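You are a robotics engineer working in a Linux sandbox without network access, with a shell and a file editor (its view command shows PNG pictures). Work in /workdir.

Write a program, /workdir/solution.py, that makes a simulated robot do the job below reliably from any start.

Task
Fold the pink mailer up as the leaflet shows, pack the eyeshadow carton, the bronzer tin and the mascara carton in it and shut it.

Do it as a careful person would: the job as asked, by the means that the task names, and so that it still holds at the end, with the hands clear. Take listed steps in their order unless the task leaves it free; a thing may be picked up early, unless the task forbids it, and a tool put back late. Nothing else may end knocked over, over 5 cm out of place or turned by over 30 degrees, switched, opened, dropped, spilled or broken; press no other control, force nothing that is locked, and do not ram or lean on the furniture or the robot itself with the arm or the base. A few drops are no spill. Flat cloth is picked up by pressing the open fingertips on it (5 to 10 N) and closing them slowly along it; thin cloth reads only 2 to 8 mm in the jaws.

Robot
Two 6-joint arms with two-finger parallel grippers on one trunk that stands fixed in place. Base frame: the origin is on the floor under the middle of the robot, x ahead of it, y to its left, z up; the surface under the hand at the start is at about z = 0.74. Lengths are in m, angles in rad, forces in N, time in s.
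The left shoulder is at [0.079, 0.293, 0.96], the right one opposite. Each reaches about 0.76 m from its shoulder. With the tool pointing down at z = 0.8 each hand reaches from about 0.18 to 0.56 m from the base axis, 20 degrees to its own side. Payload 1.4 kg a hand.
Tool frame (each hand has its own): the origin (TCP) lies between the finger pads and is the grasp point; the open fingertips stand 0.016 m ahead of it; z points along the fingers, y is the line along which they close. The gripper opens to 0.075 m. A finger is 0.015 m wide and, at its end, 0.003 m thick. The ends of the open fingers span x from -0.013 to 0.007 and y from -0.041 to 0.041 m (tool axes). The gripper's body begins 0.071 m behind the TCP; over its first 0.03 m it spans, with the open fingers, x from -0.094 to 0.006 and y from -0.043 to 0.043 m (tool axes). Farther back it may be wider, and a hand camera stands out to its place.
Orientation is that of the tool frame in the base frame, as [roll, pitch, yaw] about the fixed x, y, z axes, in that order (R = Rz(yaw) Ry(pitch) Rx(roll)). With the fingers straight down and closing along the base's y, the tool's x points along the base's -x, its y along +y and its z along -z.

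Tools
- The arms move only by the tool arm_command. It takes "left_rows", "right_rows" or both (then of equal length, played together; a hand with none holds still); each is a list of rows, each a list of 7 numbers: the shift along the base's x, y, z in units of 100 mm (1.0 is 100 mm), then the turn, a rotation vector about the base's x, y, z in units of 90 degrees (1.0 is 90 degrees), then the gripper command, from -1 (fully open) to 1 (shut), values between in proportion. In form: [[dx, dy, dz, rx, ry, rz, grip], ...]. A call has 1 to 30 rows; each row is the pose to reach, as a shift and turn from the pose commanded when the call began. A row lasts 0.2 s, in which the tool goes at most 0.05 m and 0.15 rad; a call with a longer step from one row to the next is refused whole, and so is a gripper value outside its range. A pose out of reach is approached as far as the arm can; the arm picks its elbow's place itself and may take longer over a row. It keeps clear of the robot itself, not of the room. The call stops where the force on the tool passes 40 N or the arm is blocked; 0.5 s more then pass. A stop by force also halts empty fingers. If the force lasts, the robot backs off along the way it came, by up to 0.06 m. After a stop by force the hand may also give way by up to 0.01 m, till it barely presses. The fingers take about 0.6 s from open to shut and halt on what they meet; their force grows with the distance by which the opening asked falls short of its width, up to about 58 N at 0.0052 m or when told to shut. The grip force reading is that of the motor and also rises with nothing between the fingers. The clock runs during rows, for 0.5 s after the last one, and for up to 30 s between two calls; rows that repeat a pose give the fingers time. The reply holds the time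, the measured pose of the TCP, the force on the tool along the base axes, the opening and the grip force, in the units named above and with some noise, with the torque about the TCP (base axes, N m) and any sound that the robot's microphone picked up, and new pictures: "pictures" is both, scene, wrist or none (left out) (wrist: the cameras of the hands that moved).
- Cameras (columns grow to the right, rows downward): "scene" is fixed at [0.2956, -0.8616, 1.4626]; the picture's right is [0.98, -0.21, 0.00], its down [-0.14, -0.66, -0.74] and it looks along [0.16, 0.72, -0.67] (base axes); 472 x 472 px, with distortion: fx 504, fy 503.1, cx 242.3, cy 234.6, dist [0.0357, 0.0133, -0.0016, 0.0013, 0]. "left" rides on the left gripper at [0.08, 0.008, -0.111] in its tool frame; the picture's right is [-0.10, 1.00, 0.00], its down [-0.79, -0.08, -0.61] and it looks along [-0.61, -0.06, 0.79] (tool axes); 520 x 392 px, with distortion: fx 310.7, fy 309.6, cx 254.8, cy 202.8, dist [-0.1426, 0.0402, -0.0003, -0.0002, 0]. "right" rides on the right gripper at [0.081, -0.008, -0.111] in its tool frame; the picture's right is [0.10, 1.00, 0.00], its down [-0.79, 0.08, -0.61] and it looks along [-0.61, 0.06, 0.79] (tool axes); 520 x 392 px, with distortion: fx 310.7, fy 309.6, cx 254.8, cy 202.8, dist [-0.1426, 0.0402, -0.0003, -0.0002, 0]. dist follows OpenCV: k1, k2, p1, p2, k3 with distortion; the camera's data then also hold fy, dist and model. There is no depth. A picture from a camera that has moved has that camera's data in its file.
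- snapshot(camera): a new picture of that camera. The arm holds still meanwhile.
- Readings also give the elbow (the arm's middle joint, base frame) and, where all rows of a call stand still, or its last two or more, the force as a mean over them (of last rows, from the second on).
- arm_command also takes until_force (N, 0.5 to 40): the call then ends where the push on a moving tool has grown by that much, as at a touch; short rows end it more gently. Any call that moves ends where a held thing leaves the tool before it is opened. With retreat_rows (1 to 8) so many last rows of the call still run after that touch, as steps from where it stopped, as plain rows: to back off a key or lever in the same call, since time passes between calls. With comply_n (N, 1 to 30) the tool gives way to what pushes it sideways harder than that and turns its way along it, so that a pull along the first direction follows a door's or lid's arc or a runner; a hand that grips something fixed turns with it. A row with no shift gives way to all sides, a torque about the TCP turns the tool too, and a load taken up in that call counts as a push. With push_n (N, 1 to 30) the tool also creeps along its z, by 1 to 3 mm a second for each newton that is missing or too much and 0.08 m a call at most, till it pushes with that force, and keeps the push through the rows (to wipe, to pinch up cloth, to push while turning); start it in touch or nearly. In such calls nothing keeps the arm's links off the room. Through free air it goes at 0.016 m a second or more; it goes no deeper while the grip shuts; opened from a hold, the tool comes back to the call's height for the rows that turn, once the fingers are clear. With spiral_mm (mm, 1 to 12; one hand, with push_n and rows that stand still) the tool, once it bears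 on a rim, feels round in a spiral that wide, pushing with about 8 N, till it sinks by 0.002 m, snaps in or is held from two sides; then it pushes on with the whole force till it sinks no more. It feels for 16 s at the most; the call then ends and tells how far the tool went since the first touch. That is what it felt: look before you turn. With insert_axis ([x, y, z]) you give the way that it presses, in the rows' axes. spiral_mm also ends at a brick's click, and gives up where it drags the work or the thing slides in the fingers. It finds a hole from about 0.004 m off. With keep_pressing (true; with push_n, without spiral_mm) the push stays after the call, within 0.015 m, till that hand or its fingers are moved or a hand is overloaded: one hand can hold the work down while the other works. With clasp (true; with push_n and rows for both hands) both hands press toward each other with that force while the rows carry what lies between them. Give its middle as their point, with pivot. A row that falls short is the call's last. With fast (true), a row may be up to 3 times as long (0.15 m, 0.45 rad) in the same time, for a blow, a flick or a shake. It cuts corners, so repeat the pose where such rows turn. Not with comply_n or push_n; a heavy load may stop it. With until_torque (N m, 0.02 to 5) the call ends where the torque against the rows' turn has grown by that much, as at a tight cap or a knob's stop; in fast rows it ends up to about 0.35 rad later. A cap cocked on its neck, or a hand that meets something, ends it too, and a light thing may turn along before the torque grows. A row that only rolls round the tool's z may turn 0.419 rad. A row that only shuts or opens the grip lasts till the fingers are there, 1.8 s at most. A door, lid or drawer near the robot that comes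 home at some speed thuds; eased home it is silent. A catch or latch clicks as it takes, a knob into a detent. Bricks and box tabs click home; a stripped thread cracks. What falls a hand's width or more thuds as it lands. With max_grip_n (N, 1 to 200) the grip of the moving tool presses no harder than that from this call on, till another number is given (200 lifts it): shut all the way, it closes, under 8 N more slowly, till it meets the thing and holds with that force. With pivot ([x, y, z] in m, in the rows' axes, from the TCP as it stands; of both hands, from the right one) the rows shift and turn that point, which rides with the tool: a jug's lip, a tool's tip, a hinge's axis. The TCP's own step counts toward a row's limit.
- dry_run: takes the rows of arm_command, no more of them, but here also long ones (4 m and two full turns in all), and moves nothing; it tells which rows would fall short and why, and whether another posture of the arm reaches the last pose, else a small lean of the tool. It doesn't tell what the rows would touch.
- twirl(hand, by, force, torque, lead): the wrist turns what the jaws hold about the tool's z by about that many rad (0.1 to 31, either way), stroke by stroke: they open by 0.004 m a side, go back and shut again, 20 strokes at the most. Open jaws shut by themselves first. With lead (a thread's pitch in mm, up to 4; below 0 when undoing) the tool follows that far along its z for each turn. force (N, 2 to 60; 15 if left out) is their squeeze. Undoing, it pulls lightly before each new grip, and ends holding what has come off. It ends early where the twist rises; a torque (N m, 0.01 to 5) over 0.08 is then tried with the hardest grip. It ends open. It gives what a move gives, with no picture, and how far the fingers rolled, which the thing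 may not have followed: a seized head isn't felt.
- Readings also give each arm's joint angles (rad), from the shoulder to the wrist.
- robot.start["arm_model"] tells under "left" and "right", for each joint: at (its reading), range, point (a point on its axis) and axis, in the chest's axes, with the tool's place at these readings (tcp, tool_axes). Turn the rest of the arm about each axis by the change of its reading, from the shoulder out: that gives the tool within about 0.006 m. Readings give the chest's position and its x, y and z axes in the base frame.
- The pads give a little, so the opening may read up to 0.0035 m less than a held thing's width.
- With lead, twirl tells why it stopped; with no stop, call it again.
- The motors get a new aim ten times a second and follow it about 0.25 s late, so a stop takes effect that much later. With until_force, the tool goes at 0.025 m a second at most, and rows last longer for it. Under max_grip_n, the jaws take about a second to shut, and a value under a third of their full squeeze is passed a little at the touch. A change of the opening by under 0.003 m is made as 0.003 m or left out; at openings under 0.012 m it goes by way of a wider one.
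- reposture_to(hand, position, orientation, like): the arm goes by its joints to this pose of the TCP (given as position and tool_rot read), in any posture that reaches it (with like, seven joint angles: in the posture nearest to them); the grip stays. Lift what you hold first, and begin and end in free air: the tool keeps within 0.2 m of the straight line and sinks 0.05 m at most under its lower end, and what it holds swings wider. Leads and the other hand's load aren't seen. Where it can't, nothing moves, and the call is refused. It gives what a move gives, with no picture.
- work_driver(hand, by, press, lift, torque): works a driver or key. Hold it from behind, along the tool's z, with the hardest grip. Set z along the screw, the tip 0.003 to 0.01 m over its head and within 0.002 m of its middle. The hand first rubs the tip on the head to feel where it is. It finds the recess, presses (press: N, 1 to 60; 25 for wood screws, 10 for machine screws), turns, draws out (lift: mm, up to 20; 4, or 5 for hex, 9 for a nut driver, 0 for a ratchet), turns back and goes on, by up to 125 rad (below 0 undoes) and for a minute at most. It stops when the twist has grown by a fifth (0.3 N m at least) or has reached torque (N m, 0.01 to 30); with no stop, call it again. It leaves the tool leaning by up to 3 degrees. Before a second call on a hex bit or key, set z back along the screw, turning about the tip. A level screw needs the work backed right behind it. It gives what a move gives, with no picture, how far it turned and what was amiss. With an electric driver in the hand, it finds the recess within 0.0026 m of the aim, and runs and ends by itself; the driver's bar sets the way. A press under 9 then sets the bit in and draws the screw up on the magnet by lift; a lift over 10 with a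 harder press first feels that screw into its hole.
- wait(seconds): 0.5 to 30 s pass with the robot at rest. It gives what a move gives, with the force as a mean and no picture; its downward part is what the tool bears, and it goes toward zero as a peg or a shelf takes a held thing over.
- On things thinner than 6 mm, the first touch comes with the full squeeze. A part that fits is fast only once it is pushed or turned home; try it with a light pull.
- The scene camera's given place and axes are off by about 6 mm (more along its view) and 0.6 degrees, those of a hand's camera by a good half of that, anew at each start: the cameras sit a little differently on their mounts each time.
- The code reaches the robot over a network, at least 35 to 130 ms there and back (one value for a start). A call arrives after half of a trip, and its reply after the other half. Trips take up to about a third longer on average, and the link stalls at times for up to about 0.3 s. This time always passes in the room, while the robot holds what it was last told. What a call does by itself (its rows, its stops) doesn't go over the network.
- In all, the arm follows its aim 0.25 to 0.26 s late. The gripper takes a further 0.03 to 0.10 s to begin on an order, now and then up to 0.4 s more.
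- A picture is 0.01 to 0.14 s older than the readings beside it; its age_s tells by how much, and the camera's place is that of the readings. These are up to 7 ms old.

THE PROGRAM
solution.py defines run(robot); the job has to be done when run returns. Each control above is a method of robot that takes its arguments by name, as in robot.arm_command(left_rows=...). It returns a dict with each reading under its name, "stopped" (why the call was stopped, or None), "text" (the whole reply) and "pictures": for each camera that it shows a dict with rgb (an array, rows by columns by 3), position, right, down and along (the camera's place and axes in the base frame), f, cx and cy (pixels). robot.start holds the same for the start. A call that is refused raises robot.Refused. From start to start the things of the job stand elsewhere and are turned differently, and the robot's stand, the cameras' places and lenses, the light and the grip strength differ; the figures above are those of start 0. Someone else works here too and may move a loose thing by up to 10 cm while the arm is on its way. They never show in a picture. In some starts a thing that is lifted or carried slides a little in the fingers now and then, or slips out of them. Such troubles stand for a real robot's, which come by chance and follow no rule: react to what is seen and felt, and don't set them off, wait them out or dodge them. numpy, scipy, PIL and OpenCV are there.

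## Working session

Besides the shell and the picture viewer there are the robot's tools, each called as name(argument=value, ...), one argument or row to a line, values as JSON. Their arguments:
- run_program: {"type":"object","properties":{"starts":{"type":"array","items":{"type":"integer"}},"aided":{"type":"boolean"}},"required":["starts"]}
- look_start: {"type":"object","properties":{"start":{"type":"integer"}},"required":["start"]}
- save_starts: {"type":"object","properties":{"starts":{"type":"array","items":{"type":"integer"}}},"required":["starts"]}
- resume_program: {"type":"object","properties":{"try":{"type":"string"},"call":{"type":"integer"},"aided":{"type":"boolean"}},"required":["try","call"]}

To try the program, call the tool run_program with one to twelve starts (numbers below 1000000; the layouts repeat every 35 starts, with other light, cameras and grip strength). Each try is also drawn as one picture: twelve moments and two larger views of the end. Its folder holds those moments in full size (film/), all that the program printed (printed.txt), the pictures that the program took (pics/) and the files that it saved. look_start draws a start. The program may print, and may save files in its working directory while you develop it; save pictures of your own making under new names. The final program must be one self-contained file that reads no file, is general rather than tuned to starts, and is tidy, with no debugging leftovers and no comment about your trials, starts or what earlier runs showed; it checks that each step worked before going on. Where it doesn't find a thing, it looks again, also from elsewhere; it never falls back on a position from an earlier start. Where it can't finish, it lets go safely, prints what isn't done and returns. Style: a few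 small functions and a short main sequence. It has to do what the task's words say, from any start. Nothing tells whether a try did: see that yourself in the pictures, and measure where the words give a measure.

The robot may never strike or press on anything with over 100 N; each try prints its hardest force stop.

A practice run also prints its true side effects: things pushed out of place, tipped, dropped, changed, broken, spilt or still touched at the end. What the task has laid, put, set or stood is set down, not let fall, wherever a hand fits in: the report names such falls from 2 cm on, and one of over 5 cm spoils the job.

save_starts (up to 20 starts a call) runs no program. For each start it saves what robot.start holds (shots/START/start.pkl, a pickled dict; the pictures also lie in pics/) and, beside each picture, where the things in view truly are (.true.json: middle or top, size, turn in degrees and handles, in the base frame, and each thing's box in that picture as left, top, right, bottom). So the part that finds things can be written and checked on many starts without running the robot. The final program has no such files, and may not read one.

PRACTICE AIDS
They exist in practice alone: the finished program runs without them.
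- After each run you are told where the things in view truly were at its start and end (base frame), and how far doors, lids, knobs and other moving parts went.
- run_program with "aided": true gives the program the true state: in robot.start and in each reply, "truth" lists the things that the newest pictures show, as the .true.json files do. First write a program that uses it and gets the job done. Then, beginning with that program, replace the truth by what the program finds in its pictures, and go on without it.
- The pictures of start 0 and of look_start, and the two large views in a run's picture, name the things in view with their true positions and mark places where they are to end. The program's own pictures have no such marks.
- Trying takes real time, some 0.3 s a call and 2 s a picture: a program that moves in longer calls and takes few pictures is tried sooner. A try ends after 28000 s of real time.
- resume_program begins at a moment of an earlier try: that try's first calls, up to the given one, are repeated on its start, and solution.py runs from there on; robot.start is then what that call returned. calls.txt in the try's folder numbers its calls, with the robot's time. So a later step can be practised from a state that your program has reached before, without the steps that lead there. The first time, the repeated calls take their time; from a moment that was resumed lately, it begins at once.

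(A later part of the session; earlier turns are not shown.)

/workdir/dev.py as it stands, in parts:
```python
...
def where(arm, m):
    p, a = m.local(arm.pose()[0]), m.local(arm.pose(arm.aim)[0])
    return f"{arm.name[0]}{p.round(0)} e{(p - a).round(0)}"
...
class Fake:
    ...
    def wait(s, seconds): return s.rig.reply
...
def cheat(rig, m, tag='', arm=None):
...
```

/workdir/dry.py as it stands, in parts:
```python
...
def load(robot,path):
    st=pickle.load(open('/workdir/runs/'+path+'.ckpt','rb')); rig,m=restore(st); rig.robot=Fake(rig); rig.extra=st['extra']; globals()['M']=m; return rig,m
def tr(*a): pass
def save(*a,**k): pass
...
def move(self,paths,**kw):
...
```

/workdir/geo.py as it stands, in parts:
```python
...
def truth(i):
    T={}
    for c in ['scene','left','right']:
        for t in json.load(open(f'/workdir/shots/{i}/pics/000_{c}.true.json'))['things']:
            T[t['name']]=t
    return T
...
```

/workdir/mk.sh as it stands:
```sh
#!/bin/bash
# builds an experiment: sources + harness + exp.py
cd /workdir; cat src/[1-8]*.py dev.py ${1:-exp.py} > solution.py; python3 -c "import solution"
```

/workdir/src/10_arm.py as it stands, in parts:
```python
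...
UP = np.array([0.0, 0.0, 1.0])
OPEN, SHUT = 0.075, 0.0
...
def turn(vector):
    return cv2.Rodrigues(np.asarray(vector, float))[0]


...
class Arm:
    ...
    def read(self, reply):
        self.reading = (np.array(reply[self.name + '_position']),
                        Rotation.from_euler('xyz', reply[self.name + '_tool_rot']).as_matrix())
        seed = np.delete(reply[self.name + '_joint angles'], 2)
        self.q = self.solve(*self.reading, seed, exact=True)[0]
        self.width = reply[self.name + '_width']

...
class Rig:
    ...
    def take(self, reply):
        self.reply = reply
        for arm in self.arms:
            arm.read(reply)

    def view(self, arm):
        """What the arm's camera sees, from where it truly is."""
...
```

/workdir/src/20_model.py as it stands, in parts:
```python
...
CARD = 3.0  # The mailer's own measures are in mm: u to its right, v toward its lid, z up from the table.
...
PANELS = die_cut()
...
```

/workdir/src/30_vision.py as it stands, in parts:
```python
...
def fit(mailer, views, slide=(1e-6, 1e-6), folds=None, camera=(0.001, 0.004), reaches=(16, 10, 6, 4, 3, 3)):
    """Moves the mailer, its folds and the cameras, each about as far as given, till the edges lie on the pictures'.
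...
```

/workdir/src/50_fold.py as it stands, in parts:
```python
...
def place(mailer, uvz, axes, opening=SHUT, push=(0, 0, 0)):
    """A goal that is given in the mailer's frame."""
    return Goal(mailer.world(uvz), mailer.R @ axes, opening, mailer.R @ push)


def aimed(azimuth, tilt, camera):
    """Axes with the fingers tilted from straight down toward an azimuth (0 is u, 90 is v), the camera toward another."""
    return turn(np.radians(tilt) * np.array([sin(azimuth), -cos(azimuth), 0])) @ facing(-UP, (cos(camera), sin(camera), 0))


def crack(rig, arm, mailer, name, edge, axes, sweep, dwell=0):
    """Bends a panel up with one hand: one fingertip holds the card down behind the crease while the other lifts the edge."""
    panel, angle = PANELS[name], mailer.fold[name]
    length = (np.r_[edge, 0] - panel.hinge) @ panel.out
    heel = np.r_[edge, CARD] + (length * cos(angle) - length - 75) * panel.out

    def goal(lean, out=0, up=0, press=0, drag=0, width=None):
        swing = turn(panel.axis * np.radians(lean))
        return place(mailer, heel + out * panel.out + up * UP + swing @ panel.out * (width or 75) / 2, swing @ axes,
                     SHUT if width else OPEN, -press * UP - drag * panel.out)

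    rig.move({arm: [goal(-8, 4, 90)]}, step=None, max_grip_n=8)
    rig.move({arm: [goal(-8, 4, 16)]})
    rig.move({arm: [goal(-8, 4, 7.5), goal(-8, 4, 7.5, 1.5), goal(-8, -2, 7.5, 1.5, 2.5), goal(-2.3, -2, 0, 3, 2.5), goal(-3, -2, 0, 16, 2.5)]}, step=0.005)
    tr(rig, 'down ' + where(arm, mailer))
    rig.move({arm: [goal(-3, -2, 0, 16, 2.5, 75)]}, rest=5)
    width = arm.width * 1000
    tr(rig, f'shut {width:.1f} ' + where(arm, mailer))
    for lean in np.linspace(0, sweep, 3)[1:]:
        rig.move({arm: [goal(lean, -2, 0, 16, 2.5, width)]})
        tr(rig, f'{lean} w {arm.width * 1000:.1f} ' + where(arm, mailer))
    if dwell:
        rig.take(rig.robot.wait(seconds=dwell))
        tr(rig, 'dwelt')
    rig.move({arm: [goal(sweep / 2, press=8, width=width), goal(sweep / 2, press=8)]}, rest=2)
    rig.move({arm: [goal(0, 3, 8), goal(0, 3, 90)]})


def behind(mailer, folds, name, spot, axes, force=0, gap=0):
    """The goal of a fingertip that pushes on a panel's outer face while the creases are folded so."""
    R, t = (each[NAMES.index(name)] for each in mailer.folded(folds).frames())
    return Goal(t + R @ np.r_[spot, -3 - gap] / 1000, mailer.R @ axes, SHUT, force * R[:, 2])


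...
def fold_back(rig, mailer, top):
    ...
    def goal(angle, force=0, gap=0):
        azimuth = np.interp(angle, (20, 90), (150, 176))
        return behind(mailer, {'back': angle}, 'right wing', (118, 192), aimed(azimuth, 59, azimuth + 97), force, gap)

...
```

resume_program(
  try="027_start19",
  call=65,
  aided=true,
)

```text
start 19: the program ran to its end; ended at 312 s after 54 calls; force stops 0; side effects: none; picture: runs/028_start19/film.png
truly, at the start (base frame, m): pink mailer middle [0.379, -0.035, 0.741], turned -87.0 degrees; eyeshadow carton middle [0.289, 0.272, 0.748], turned 73.0 degrees; pink mailer inside top [0.383, -0.035, 0.743], turned -87.0 degrees; bronzer tin middle [0.4, 0.297, 0.748], turned -75.0 degrees; mascara carton middle [0.331, -0.357, 0.749], turned -54.0 degrees; pink mailer right front ear middle [0.295, -0.16, 0.741], turned to -0.0 degrees (shut 90.0, open 0.0); pink mailer left front ear middle [0.283, 0.08, 0.741], turned to -0.0 degrees (shut 90.0, open 0.0); pink mailer left wall top middle [0.37, 0.137, 0.741], turned to 0.0 degrees (shut 90.0, open 0.0); pink mailer left outer wall middle [0.372, 0.099, 0.741], turned to -0.0 degrees (shut 90.0, open 0.0); pink mailer left inner wall middle [0.368, 0.176, 0.741], turned to 0.0 degrees (shut 90.0, open 0.0); pink mailer right outer wall middle [0.386, -0.169, 0.741], turned to -0.0 degrees (shut 90.0, open 0.0); pink mailer front wall middle [0.288, -0.04, 0.741], turned to 0.0 degrees (shut 90.0, open 0.0); pink mailer right wall top middle [0.388, -0.208, 0.741], turned to 0.0 degrees (shut 90.0, open 0.0); pink mailer right inner wall middle [0.39, -0.246, 0.741], turned to 0.0 degrees (shut 90.0, open 0.0); pink mailer left back ear middle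 [0.464, 0.089, 0.741], turned to 0.0 degrees (shut 90.0, open 0.0); pink mailer right back ear middle [0.476, -0.15, 0.741], turned to 0.0 degrees (shut 90.0, open 0.0)
truly, at the end (base frame, m): pink mailer middle [0.37, -0.043, 0.742], turned -84.0 degrees; eyeshadow carton middle [0.289, 0.272, 0.748], turned 73.0 degrees; pink mailer inside top [0.374, -0.042, 0.743], turned -84.0 degrees; bronzer tin middle [0.4, 0.297, 0.748], turned -75.0 degrees; mascara carton middle [0.331, -0.357, 0.749], turned -54.0 degrees; pink mailer right back ear middle [0.472, -0.154, 0.742], turned to 0.7 degrees (shut 90.0, open 0.0); pink mailer right lid wing middle [0.562, -0.138, 0.742], turned to 0.5 degrees (shut 90.0, open 0.0); pink mailer right outer wall middle [0.383, -0.176, 0.741], turned to -0.0 degrees (shut 90.0, open 0.0); pink mailer right wall top middle [0.387, -0.215, 0.742], turned to 0.4 degrees (shut 90.0, open 0.0); pink mailer back wall middle [0.462, -0.034, 0.741], turned to 0.0 degrees (shut 90.0, open 0.0); pink mailer right inner wall middle [0.391, -0.253, 0.742], turned to 0.1 degrees (shut 90.0, open 0.0); pink mailer lid middle [0.552, -0.025, 0.742], turned to 0.0 degrees (shut 90.0, open 0.0); pink mailer right front ear middle [0.318, -0.168, 0.775], turned to -8.7 degrees (shut 90.0, open 0.0); pink mailer front wall middle [0.31, -0.049, 0.777], turned to 83.5 degrees (shut 90.0, open 0.0); pink mailer tuck flap middle [0.638, -0.017, 0.742], turned to 0.2 degrees (shut 90.0, open 0.0); pink mailer left back ear middle [0.449, 0.086, 0.742], turned to 0.0 degrees (shut 90.0, open 0.0)
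truly, parts that move: pink mailer right front ear turns from 90 (shut) to 0 (open) degrees: -0 at the start, -21.1 to -0 on the way, -8.7 at the end; pink mailer left front ear turns from 90 (shut) to 0 (open) degrees: -0 at the start, -21.1 to -0 on the way, -8.8 at the end; pink mailer left wall top turns from 90 (shut) to 0 (open) degrees: 0 at the start, 0 to 0 on the way, -0 at the end; pink mailer left outer wall turns from 90 (shut) to 0 (open) degrees: -0 at the start, -0 to -0 on the way, 0 at the end; pink mailer left inner wall turns from 90 (shut) to 0 (open) degrees: 0 at the start, 0 to 0 on the way, 0 at the end; pink mailer right outer wall turns from 90 (shut) to 0 (open) degrees: -0 at the start, -0 to 0.1 on the way, -0 at the end; pink mailer front wall turns from 90 (shut) to 0 (open) degrees: 0 at the start, 0 to 144.2 on the way, 83.5 at the end; pink mailer right wall top turns from 90 (shut) to 0 (open) degrees: 0 at the start, 0 to 0.5 on the way, 0.4 at the end
--- 119 -3 8 16 [ 0.3864 -0.0334  0.74  ] -84.5 -0.7
r[119.  88.   6.] e[ 0. -2.  0.] > r[119.  82.   5.] e[-0. -2.  0.] > r[119.  82.   2.] e[-0. -2.  1.]
shut 59.4 r[118.  89.   1.] e[-1.  5. -0.] > 38.4 r[122.  62.   6.] e[  3. -13.  -5.] 0.381,-0.037,0.742 y-86.0 t0 FW=85 LFE=-9? RFE=-9
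--- 119 0 8 16 [ 0.3718 -0.0345  0.74  ] -87.3 -0.8
r[120.  89.   6.] e[ 0. -1.  0.] > r[119.  83.   6.] e[ 0. -1.  0.] > r[119.  78.   0.] e[ 0. -6. -3.]
shut 72.3 r[119.  79.   1.] e[ 0. -5. -2.] > 38.1 r[122.  58.   5.] e[  3. -23.  -8.] 0.371,-0.036,0.742 y-89.0 t0 FW=84 LFE=-9? lid=-1 RFE=-9
--- 119 2 8 16 [ 0.3767 -0.0363  0.74  ] -84.3 -0.9
r[120.  90.   5.] e[ 1.  0. -0.] > r[119.  85.   5.] e[0. 1. 0.] > r[120.  76.   1.] e[ 1. -8. -4.]
shut 71.4 r[121.  76.   1.] e[ 2. -8. -3.] > 51.6 r[122.  64.   7.] e[  3. -17.  -6.] 0.377,-0.038,0.742 y-86.0 t0 FW=84 LFE=-9? RFE=-9
--- 119 0 5 16 [ 0.3823 -0.0391  0.74  ] -82.0 -0.9
r[121.  88.   6.] e[ 2. -2.  1.] > r[120.  82.   6.] e[ 1. -2.  0.] > r[120.  79.   0.] e[ 1. -5. -3.]
shut 65.1 r[121.  80.   1.] e[ 2. -4. -2.] > 64.8 r[122.  69.  10.] e[ 3. -9. -2.] 0.378,-0.040,0.742 y-85.0 t0 BW=13 FW=84 LFE=-9? RBE=11 RFE=-9
--- 113 0 8 16 [ 0.3689 -0.0374  0.74  ] -85.6 -0.9
r[113.  89.   5.] e[ 0. -1.  0.] > r[113.  85.   6.] e[-0.  1.  0.] > r[113.  79.  -0.] e[ 0. -5. -3.]
shut 72.3 r[113.  79.   0.] e[ 0. -5. -3.] > 48.0 r[115.  59.   7.] e[  2. -22.  -7.] 0.364,-0.040,0.742 y-87.0 t0 FW=84 LFE=-9? lid=-1 RFE=-9
--- 119 0 8 22 [ 0.371  -0.0411  0.74  ] -82.8 -1.2
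r[120.  89.   6.] e[ 1. -1.  1.] > r[120.  83.   5.] e[ 1. -1.  0.] > r[119.  80.   0.] e[ 0. -4. -3.]
shut 74.4 r[119.  80.   0.] e[ 0. -4. -3.] > 73.5 r[121.  70.  11.] e[  2. -12.  -3.] 0.370,-0.043,0.742 y-84.0 t0 BW=14 FW=84 LFE=-9? RBE=13 RFE=-9
```

```bash
cd /workdir
python3 - <<'EOF'
s=open('/workdir/src/50_fold.py').read()
a=s.index("    rig.move({arm: [goal(-8, 4, 90)]}"); b=s.index("def behind")
s=s[:a]+'''    rig.move({arm: [goal(-8, 4, 90)]}, step=None, max_grip_n=5.5)
    rig.move({arm: [goal(-8, 4, 16)]})
    rig.move({arm: [goal(-8, 4, 7.5), goal(-8, 4, 7.5, 1.5), goal(-8, -1, 7.5, 1.5, 2.5), goal(-2.3, -1, 0, 3, 2), goal(0, -1, 0, 22, 1.5)]}, step=0.005)
    rig.move({arm: [goal(0, -1, 0, 22, 1.5, 75)]}, rest=5)
    width = arm.width * 1000
    s = f'shut {width:.1f} ' + where(arm, mailer)
    rig.move({arm: [goal(lean, -1, 0, 22, 0.5, width) for lean in np.linspace(0, sweep, 4)[1:]]})
    tr(rig, s + f' > w {arm.width * 1000:.1f} ' + where(arm, mailer))
    rig.take(rig.robot.wait(seconds=dwell))
    rig.move({arm: [goal(sweep / 2, press=14, width=width), goal(sweep / 2, press=6)]}, rest=2)
    rig.move({arm: [goal(sweep / 3, 0, 8), goal(0, 3, 90)]}, rest=1, pictures='wrist')


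'''+s[b:]
open('/workdir/src/50_fold.py','w').write(s)
EOF
cat > exp.py <<'EOF'
def run(robot):
    rig, m = load(robot, '027_start19/front')
    L, a = rig.arms
    crack(rig,a,m,'back',(119,123.3),aimed(0,0,180),46,6); m.fold['back']=20; cheat(rig,m,'ear',a); save(rig,m,'cracked')
    fold_back(rig,m,150); m.fold['back']=88; cheat(rig,m,'back',a); save(rig,m,'back')
EOF
python3 dry.py 2>&1| grep -v 'RW=\|front='; ./mk.sh
```

```text
dry ok
```

resume_program(
  try="027_start19",
  call=65,
  aided=true,
)

```text
start 19: the program crashed; ended at 205 s after 5 calls; force stops 0; side effects: none; picture: runs/029_start19/film.png
truly, at the start (base frame, m): pink mailer middle [0.379, -0.035, 0.741], turned -87.0 degrees; eyeshadow carton middle [0.289, 0.272, 0.748], turned 73.0 degrees; pink mailer inside top [0.383, -0.035, 0.743], turned -87.0 degrees; bronzer tin middle [0.4, 0.297, 0.748], turned -75.0 degrees; mascara carton middle [0.331, -0.357, 0.749], turned -54.0 degrees; pink mailer right front ear middle [0.295, -0.16, 0.741], turned to -0.0 degrees (shut 90.0, open 0.0); pink mailer left front ear middle [0.283, 0.08, 0.741], turned to -0.0 degrees (shut 90.0, open 0.0); pink mailer left wall top middle [0.37, 0.137, 0.741], turned to 0.0 degrees (shut 90.0, open 0.0); pink mailer left outer wall middle [0.372, 0.099, 0.741], turned to -0.0 degrees (shut 90.0, open 0.0); pink mailer left inner wall middle [0.368, 0.176, 0.741], turned to 0.0 degrees (shut 90.0, open 0.0); pink mailer right outer wall middle [0.386, -0.169, 0.741], turned to -0.0 degrees (shut 90.0, open 0.0); pink mailer front wall middle [0.288, -0.04, 0.741], turned to 0.0 degrees (shut 90.0, open 0.0); pink mailer right wall top middle [0.388, -0.208, 0.741], turned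 to 0.0 degrees (shut 90.0, open 0.0); pink mailer right inner wall middle [0.39, -0.246, 0.741], turned to 0.0 degrees (shut 90.0, open 0.0); pink mailer left back ear middle [0.464, 0.089, 0.741], turned to 0.0 degrees (shut 90.0, open 0.0); pink mailer right back ear middle [0.476, -0.15, 0.741], turned to 0.0 degrees (shut 90.0, open 0.0)
truly, at the end (base frame, m): pink mailer middle [0.389, -0.033, 0.742], turned -86.0 degrees; eyeshadow carton middle [0.289, 0.272, 0.748], turned 73.0 degrees; pink mailer inside top [0.393, -0.033, 0.743], turned -86.0 degrees; bronzer tin middle [0.4, 0.297, 0.748], turned -75.0 degrees; mascara carton middle [0.331, -0.357, 0.749], turned -54.0 degrees; pink mailer right back ear middle [0.487, -0.147, 0.745], turned to 0.2 degrees (shut 90.0, open 0.0); pink mailer right outer wall middle [0.398, -0.167, 0.742], turned to -0.0 degrees (shut 90.0, open 0.0); pink mailer right wall top middle [0.401, -0.205, 0.742], turned to 0.2 degrees (shut 90.0, open 0.0); pink mailer right inner wall middle [0.403, -0.244, 0.742], turned to 0.0 degrees (shut 90.0, open 0.0); pink mailer right front ear middle [0.334, -0.157, 0.776], turned to -8.7 degrees (shut 90.0, open 0.0); pink mailer right lid wing middle [0.578, -0.134, 0.751], turned to -0.0 degrees (shut 90.0, open 0.0); pink mailer back wall middle [0.481, -0.027, 0.745], turned to 5.3 degrees (shut 90.0, open 0.0); pink mailer front wall middle [0.33, -0.037, 0.777], turned to 85.1 degrees (shut 90.0, open 0.0); pink mailer lid middle [0.571, -0.021, 0.751], turned to -1.7 degrees (shut 90.0, open 0.0); pink mailer tuck flap middle [0.657, -0.015, 0.756], turned to 0.2 degrees (shut 90.0, open 0.0); pink mailer left back ear middle [0.471, 0.093, 0.745], turned to 0.0 degrees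 (shut 90.0, open 0.0)
truly, parts that move: pink mailer right front ear turns from 90 (shut) to 0 (open) degrees: -0 at the start, -8.8 to -0 on the way, -8.7 at the end; pink mailer left front ear turns from 90 (shut) to 0 (open) degrees: -0 at the start, -8.8 to -0 on the way, -8.8 at the end; pink mailer left wall top turns from 90 (shut) to 0 (open) degrees: 0 at the start, 0 to 0 on the way, -0 at the end; pink mailer left outer wall turns from 90 (shut) to 0 (open) degrees: -0 at the start, -0 to -0 on the way, 0 at the end; pink mailer left inner wall turns from 90 (shut) to 0 (open) degrees: 0 at the start, -0.1 to 0 on the way, -0.1 at the end; pink mailer right outer wall turns from 90 (shut) to 0 (open) degrees: -0 at the start, -0 to -0 on the way, -0 at the end; pink mailer front wall turns from 90 (shut) to 0 (open) degrees: 0 at the start, 0 to 85.5 on the way, 85.1 at the end; pink mailer right wall top turns from 90 (shut) to 0 (open) degrees: 0 at the start, 0 to 0.2 on the way, 0.2 at the end
Traceback (most recent call last):
  File "solution.py", line 873, in run
    crack(rig,a,m,'back',(119,123.3),aimed(0,0,180),46,6); m.fold['back']=20; cheat(rig,m,'ear',a); save(rig,m,'cracked')
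    ~~~~~^^^^^^^^^^^^^^^^^^^^^^^^^^^^^^^^^^^^^^^^^^^^^^^^
  File "solution.py", line 685, in crack
    rig.move({arm: [goal(lean, -1, 0, 22, 0.5, width) for lean in np.linspace(0, sweep, 4)[1:]]})
    ~~~~~~~~^^^^^^^^^^^^^^^^^^^^^^^^^^^^^^^^^^^^^^^^^^^^^^^^^^^^^^^^^^^^^^^^^^^^^^^^^^^^^^^^^^^^^
  File "solution.py", line 212, in move
    self.play({arm: each[first:first + 30] for arm, each in rows.items()},
    ~~~~~~~~~^^^^^^^^^^^^^^^^^^^^^^^^^^^^^^^^^^^^^^^^^^^^^^^^^^^^^^^^^^^^^
  File "solution.py", line 230, in play
    raise Trouble(fault)
<run_path>.Trouble: stopped in row 10 (right hand): the arm was blocked (hand on something outside); the commanded pose is now the measured one
```

```bash
cd /workdir && python3 - <<'EOF'
s=open('/workdir/src/50_fold.py').read()
s=s.replace("goal(lean, -1, 0, 22, 0.5, width) for","goal(lean, -1, 0, 23 - lean / 4, 0.5, width) for")
open('/workdir/src/50_fold.py','w').write(s)
EOF
sed -i 's/aimed(0,0,180),46,6/aimed(0,0,180),38,6/' exp.py; ./mk.sh
```

```text
(no output)
```

resume_program(
  try="027_start19",
  call=65,
  aided=true,
)

```text
start 19: the program ran to its end; ended at 268 s after 31 calls; force stops 0; side effects: none; picture: runs/030_start19/film.png
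truly, at the start (base frame, m): pink mailer middle [0.379, -0.035, 0.741], turned -87.0 degrees; eyeshadow carton middle [0.289, 0.272, 0.748], turned 73.0 degrees; pink mailer inside top [0.383, -0.035, 0.743], turned -87.0 degrees; bronzer tin middle [0.4, 0.297, 0.748], turned -75.0 degrees; mascara carton middle [0.331, -0.357, 0.749], turned -54.0 degrees; pink mailer right front ear middle [0.295, -0.16, 0.741], turned to -0.0 degrees (shut 90.0, open 0.0); pink mailer left front ear middle [0.283, 0.08, 0.741], turned to -0.0 degrees (shut 90.0, open 0.0); pink mailer left wall top middle [0.37, 0.137, 0.741], turned to 0.0 degrees (shut 90.0, open 0.0); pink mailer left outer wall middle [0.372, 0.099, 0.741], turned to -0.0 degrees (shut 90.0, open 0.0); pink mailer left inner wall middle [0.368, 0.176, 0.741], turned to 0.0 degrees (shut 90.0, open 0.0); pink mailer right outer wall middle [0.386, -0.169, 0.741], turned to -0.0 degrees (shut 90.0, open 0.0); pink mailer front wall middle [0.288, -0.04, 0.741], turned to 0.0 degrees (shut 90.0, open 0.0); pink mailer right wall top middle [0.388, -0.208, 0.741], turned to 0.0 degrees (shut 90.0, open 0.0); pink mailer right inner wall middle [0.39, -0.246, 0.741], turned to 0.0 degrees (shut 90.0, open 0.0); pink mailer left back ear middle [0.464, 0.089, 0.741], turned to 0.0 degrees (shut 90.0, open 0.0); pink mailer right back ear middle [0.476, -0.15, 0.741], turned to 0.0 degrees (shut 90.0, open 0.0)
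truly, at the end (base frame, m): pink mailer middle [0.391, -0.033, 0.743], turned -86.0 degrees; eyeshadow carton middle [0.289, 0.272, 0.748], turned 73.0 degrees; pink mailer inside top [0.396, -0.033, 0.744], turned -86.0 degrees; bronzer tin middle [0.4, 0.297, 0.748], turned -75.0 degrees; mascara carton middle [0.331, -0.357, 0.749], turned -54.0 degrees; pink mailer right back ear middle [0.491, -0.146, 0.742], turned to 1.1 degrees (shut 90.0, open 0.0); pink mailer right inner wall middle [0.408, -0.244, 0.743], turned to 0.0 degrees (shut 90.0, open 0.0); pink mailer right wall top middle [0.405, -0.206, 0.743], turned to 0.2 degrees (shut 90.0, open 0.0); pink mailer left inner wall middle [0.375, 0.177, 0.743], turned to -0.0 degrees (shut 90.0, open 0.0); pink mailer left wall top middle [0.378, 0.139, 0.743], turned to -0.0 degrees (shut 90.0, open 0.0); pink mailer right outer wall middle [0.402, -0.167, 0.743], turned to -0.0 degrees (shut 90.0, open 0.0); pink mailer right lid wing middle [0.582, -0.132, 0.742], turned to -0.6 degrees (shut 90.0, open 0.0); pink mailer left front ear middle [0.318, 0.081, 0.778], turned to -8.7 degrees (shut 90.0, open 0.0); pink mailer left outer wall middle [0.381, 0.1, 0.743], turned to 0.0 degrees (shut 90.0, open 0.0); pink mailer right front ear middle [0.337, -0.158, 0.778], turned to -8.2 degrees (shut 90.0, open 0.0); pink mailer left back ear middle [0.473, 0.093, 0.742], turned to 0.0 degrees (shut 90.0, open 0.0)
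truly, parts that move: pink mailer right front ear turns from 90 (shut) to 0 (open) degrees: -0 at the start, -8.8 to -0 on the way, -8.2 at the end; pink mailer left front ear turns from 90 (shut) to 0 (open) degrees: -0 at the start, -8.8 to -0 on the way, -8.7 at the end; pink mailer left wall top turns from 90 (shut) to 0 (open) degrees: 0 at the start, 0 to 0 on the way, -0 at the end; pink mailer left outer wall turns from 90 (shut) to 0 (open) degrees: -0 at the start, -0 to -0 on the way, 0 at the end; pink mailer left inner wall turns from 90 (shut) to 0 (open) degrees: 0 at the start, 0 to 0 on the way, -0 at the end; pink mailer right outer wall turns from 90 (shut) to 0 (open) degrees: -0 at the start, -0 to -0 on the way, -0 at the end; pink mailer front wall turns from 90 (shut) to 0 (open) degrees: 0 at the start, 0 to 85.5 on the way, 81.3 at the end; pink mailer right wall top turns from 90 (shut) to 0 (open) degrees: 0 at the start, 0 to 0.2 on the way, 0.2 at the end
shut 74.4 r[118.  80.  -0.] e[-1. -5. -3.] > w 53.4 r[119.  65.  19.] e[ -0. -11.  -7.] 0.391,-0.034,0.742 y-86.0 t0 BW=3 FW=85 LFE=-9? RBE=1 RFE=-9
== ear 0.391,-0.034,0.744 y-86.0 t3 BW=3 FW=85 LFE=-9? RBE=1 RFE=-9
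[ckpt cracked call 76 t=217]
held 0.391,-0.034,0.741 y-86.0 t0 BW=3 FW=83 LFE=-9 RBE=1 RFE=-9
under r[119. 191.   8.] e[ 1. -1.  1.] 0.392,-0.034,0.741 y-85.0 t0 BW=2 FW=83 LFE=-9 RBE=1 RFE=-9 RLW=-2
45 r[115. 147.  96.] e[-3. -7.  2.] 0.392,-0.034,0.741 y-85.0 t0 BW=2 FW=83 LFE=-9 RBE=1 RFE=-9 RLW=-2
90 r[117.  50. 136.] e[ -2. -10.  -1.] 0.392,-0.034,0.741 y-85.0 t0 BW=2 FW=83 LFE=-9 RBE=1 RFE=-9 RLW=-2?
107 r[115.  12. 130.] e[-3. -8. -2.] 0.392,-0.034,0.741 y-85.0 t0 BW=2 FW=83 LFE=-9 RBE=1 RFE=-9 RLW=-2?
left r[115.  11. 130.] e[ -3. -10.  -2.] 0.392,-0.034,0.743 y-86.0 t1 BW=2? FW=81 LFE=-9 RBE=1 RFE=-9 RLW=-2?
125 r[119. -26. 110.] e[ 1. -8. -5.] 0.392,-0.034,0.743 y-86.0 t1 BW=2? FW=81 LFE=-9 RBE=1 RFE=-9 RLW=-2?
140 r[119. -53.  86.] e[ 1. -8. -5.] 0.392,-0.034,0.743 y-86.0 t1 BW=2? FW=81 LFE=-9 RBE=1 RFE=-9 RLW=-2?
148 r[120. -64.  70.] e[ 2. -8. -7.] 0.392,-0.034,0.742 y-86.0 t0 BW=2? FW=81 LFE=-9 RBE=1 RFE=-9 RLW=-2?
[ckpt over call 87 t=241]
pressed l[-41.  -4.   2.] e[-21. -16. -29.] 0.391,-0.033,0.741 y-86.0 t0 BW=2 FW=81 LFE=-9 RBE=1? RFE=-9 RLW=-2?
dwelt l[-41.  -4.   2.] e[-21. -16. -29.] 0.391,-0.033,0.741 y-86.0 t0 BW=2 FW=81 LFE=-9 RBE=1? RFE=-9 RLW=-2?
== back 0.391,-0.033,0.743 y-86.0 t1 BW=2? FW=81? LFE=-9 lid=-1? RBE=1 RFE=-8
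[ckpt back call 96 t=267]
```

```bash
cd /workdir
cat > exp.py <<'EOF'
def run(robot):
    rig, m = load(robot, '027_start19/front')
    L, arm = rig.arms; mailer=m
    panel=PANELS['back']; axes=aimed(0,0,180)
    def st(): return f"w{arm.width*1000:.1f} g{rig.reply['right_grasp_force']:.0f} B{rig.robot.truth['back wall']['now']:.0f}"
    for u,lean0,G,P in ((117,0,7,20),(117,0,10,20),(117,0,14,20),(117,0,20,20),(117,2,10,20),(117,-2,14,20),(117,0,14,14)):
        edge=(u,123.6); heel = np.r_[edge, CARD] - 75 * panel.out
        def goal(lean, out=0, up=0, press=0, drag=0, width=None):
            swing = turn(panel.axis * np.radians(lean))
            return place(mailer, heel + out * panel.out + up * UP + swing @ panel.out * (width or 75) / 2, swing @ axes, SHUT if width else OPEN, -press * UP - drag * panel.out)
        rig.move({arm: [goal(-3, 4, 70)]}, step=None, max_grip_n=G,rest=1,pictures='wrist')
        v=rig.view(arm); fit(m,[v],slide=(.01,.05),folds={'back':3}); s=f'{lean0} G{G} P{P}: '
        if rig.robot.truth['back wall']['now']>4: break
        rig.move({arm: [goal(-3, 4, 12)]})
        rig.move({arm: [goal(-3, 4, 0), goal(-3, 4, 0, 8), goal(lean0, 4, 0, P)]},step=.005,pictures='wrist'); s+=where(arm,m)
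        rig.move({arm: [goal(lean0, 4, 0, P, 0, 75)]}, rest=6); width = arm.width * 1000; s+=f' shut {st()} {where(arm,m)}'
        for lean in (4,10,18):
            rig.move({arm: [goal(lean, 4, 0, P, 0, width)]},step=.008); s+=' | '+st()
            if arm.width<.05: break
        rig.take(rig.robot.wait(seconds=3)); print(s+' || '+st())
        rig.move({arm: [goal(4, 4, 0, 8, 0, width),goal(4,4,0,4)]},rest=2); rig.move({arm:[goal(4,4,8),goal(0,0,40)]})
EOF
./mk.sh
```

```text
(no output)
```

resume_program(
  try="027_start19",
  call=65,
  aided=true,
)

```text
start 19: the program ran to its end; ended at 280 s after 37 calls; force stops 0; side effects: none; picture: runs/031_start19/film.png
truly, at the start (base frame, m): pink mailer middle [0.379, -0.035, 0.741], turned -87.0 degrees; eyeshadow carton middle [0.289, 0.272, 0.748], turned 73.0 degrees; pink mailer inside top [0.383, -0.035, 0.743], turned -87.0 degrees; bronzer tin middle [0.4, 0.297, 0.748], turned -75.0 degrees; mascara carton middle [0.331, -0.357, 0.749], turned -54.0 degrees; pink mailer right front ear middle [0.295, -0.16, 0.741], turned to -0.0 degrees (shut 90.0, open 0.0); pink mailer left front ear middle [0.283, 0.08, 0.741], turned to -0.0 degrees (shut 90.0, open 0.0); pink mailer left wall top middle [0.37, 0.137, 0.741], turned to 0.0 degrees (shut 90.0, open 0.0); pink mailer left outer wall middle [0.372, 0.099, 0.741], turned to -0.0 degrees (shut 90.0, open 0.0); pink mailer left inner wall middle [0.368, 0.176, 0.741], turned to 0.0 degrees (shut 90.0, open 0.0); pink mailer right outer wall middle [0.386, -0.169, 0.741], turned to -0.0 degrees (shut 90.0, open 0.0); pink mailer front wall middle [0.288, -0.04, 0.741], turned to 0.0 degrees (shut 90.0, open 0.0);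 pink mailer right wall top middle [0.388, -0.208, 0.741], turned to 0.0 degrees (shut 90.0, open 0.0); pink mailer right inner wall middle [0.39, -0.246, 0.741], turned to 0.0 degrees (shut 90.0, open 0.0); pink mailer left back ear middle [0.464, 0.089, 0.741], turned to 0.0 degrees (shut 90.0, open 0.0); pink mailer right back ear middle [0.476, -0.15, 0.741], turned to 0.0 degrees (shut 90.0, open 0.0)
truly, at the end (base frame, m): pink mailer middle [0.385, -0.035, 0.747], turned -86.0 degrees; eyeshadow carton middle [0.289, 0.272, 0.748], turned 73.0 degrees; pink mailer inside top [0.39, -0.035, 0.748], turned -86.0 degrees; bronzer tin middle [0.4, 0.297, 0.748], turned -75.0 degrees; mascara carton middle [0.331, -0.357, 0.749], turned -54.0 degrees; pink mailer right back ear middle [0.484, -0.148, 0.742], turned to 0.4 degrees (shut 90.0, open 0.0); pink mailer right lid wing middle [0.575, -0.135, 0.742], turned to -0.1 degrees (shut 90.0, open 0.0); pink mailer right outer wall middle [0.395, -0.169, 0.747], turned to 0.0 degrees (shut 90.0, open 0.0); pink mailer right wall top middle [0.397, -0.207, 0.747], turned to 0.3 degrees (shut 90.0, open 0.0); pink mailer back wall middle [0.477, -0.029, 0.742], turned to 5.1 degrees (shut 90.0, open 0.0); pink mailer right inner wall middle [0.4, -0.245, 0.747], turned to 0.0 degrees (shut 90.0, open 0.0); pink mailer right front ear middle [0.334, -0.159, 0.786], turned to -8.7 degrees (shut 90.0, open 0.0); pink mailer lid middle [0.567, -0.022, 0.742], turned to -0.1 degrees (shut 90.0, open 0.0); pink mailer front wall middle [0.329, -0.039, 0.787], turned to 84.9 degrees (shut 90.0, open 0.0); pink mailer tuck flap middle [0.654, -0.016, 0.742], turned to -0.0 degrees (shut 90.0, open 0.0); pink mailer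 left back ear middle [0.467, 0.091, 0.742], turned to 0.0 degrees (shut 90.0, open 0.0)
truly, parts that move: pink mailer right front ear turns from 90 (shut) to 0 (open) degrees: -0 at the start, -8.8 to -0 on the way, -8.7 at the end; pink mailer left front ear turns from 90 (shut) to 0 (open) degrees: -0 at the start, -8.8 to -0 on the way, -8.8 at the end; pink mailer left wall top turns from 90 (shut) to 0 (open) degrees: 0 at the start, 0 to 0 on the way, -0 at the end; pink mailer left outer wall turns from 90 (shut) to 0 (open) degrees: -0 at the start, -0 to -0 on the way, 0 at the end; pink mailer left inner wall turns from 90 (shut) to 0 (open) degrees: 0 at the start, 0 to 0 on the way, -0 at the end; pink mailer right outer wall turns from 90 (shut) to 0 (open) degrees: -0 at the start, -0 to 0.1 on the way, 0 at the end; pink mailer front wall turns from 90 (shut) to 0 (open) degrees: 0 at the start, 0 to 85.5 on the way, 84.9 at the end; pink mailer right wall top turns from 90 (shut) to 0 (open) degrees: 0 at the start, 0 to 0.3 on the way, 0.3 at the end
0 G7 P20: r[116.  89.   1.] e[-1. -1. -2.] shut w65.7 g9 B0 r[117.  89.   2.] e[-0. -1. -1.] | w30.9 g0 B0 || w17.1 g6 B0
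0 G10 P20: r[115.  89.   1.] e[-2. -1. -2.] shut w70.8 g12 B0 r[116.  88.   1.] e[-1. -2. -2.] | w49.2 g0 B0 || w29.1 g6 B0
0 G14 P20: r[115.  87.   0.] e[-2. -3. -3.] shut w71.4 g14 B0 r[115.  87.   1.] e[-2. -4. -2.] | w71.1 g13 B4 | w71.1 g11 B9 | w70.5 g10 B17 || w70.5 g9 B17
0 G20 P20: r[116.  88.   1.] e[-1. -2. -2.] shut w70.2 g16 B2 r[115.  88.   1.] e[-2. -2. -2.] | w70.2 g16 B7 | w68.1 g9 B12 | w63.3 g17 B19 || w63.3 g16 B19
```

```bash
cd /workdir && ls && wc -l src/* dev.py exp.py dry.py
```

```text
cal1.py
cal2.py
cal3.py
dbg.py
dev.py
dry.py
exp.py
geo.py
geom.py
kin.py
lib.py
lib0.py
mk.sh
mont.py
off.py
pics
rect.py
runs
shots
solution.py
src
st.py
start0
sysid.py
tips.py
tmp
top.py
vis.py
  244 src/10_arm.py
  121 src/20_model.py
  195 src/30_vision.py
   90 src/40_calib.py
  126 src/50_fold.py
   93 dev.py
   21 exp.py
   25 dry.py
  915 total
```

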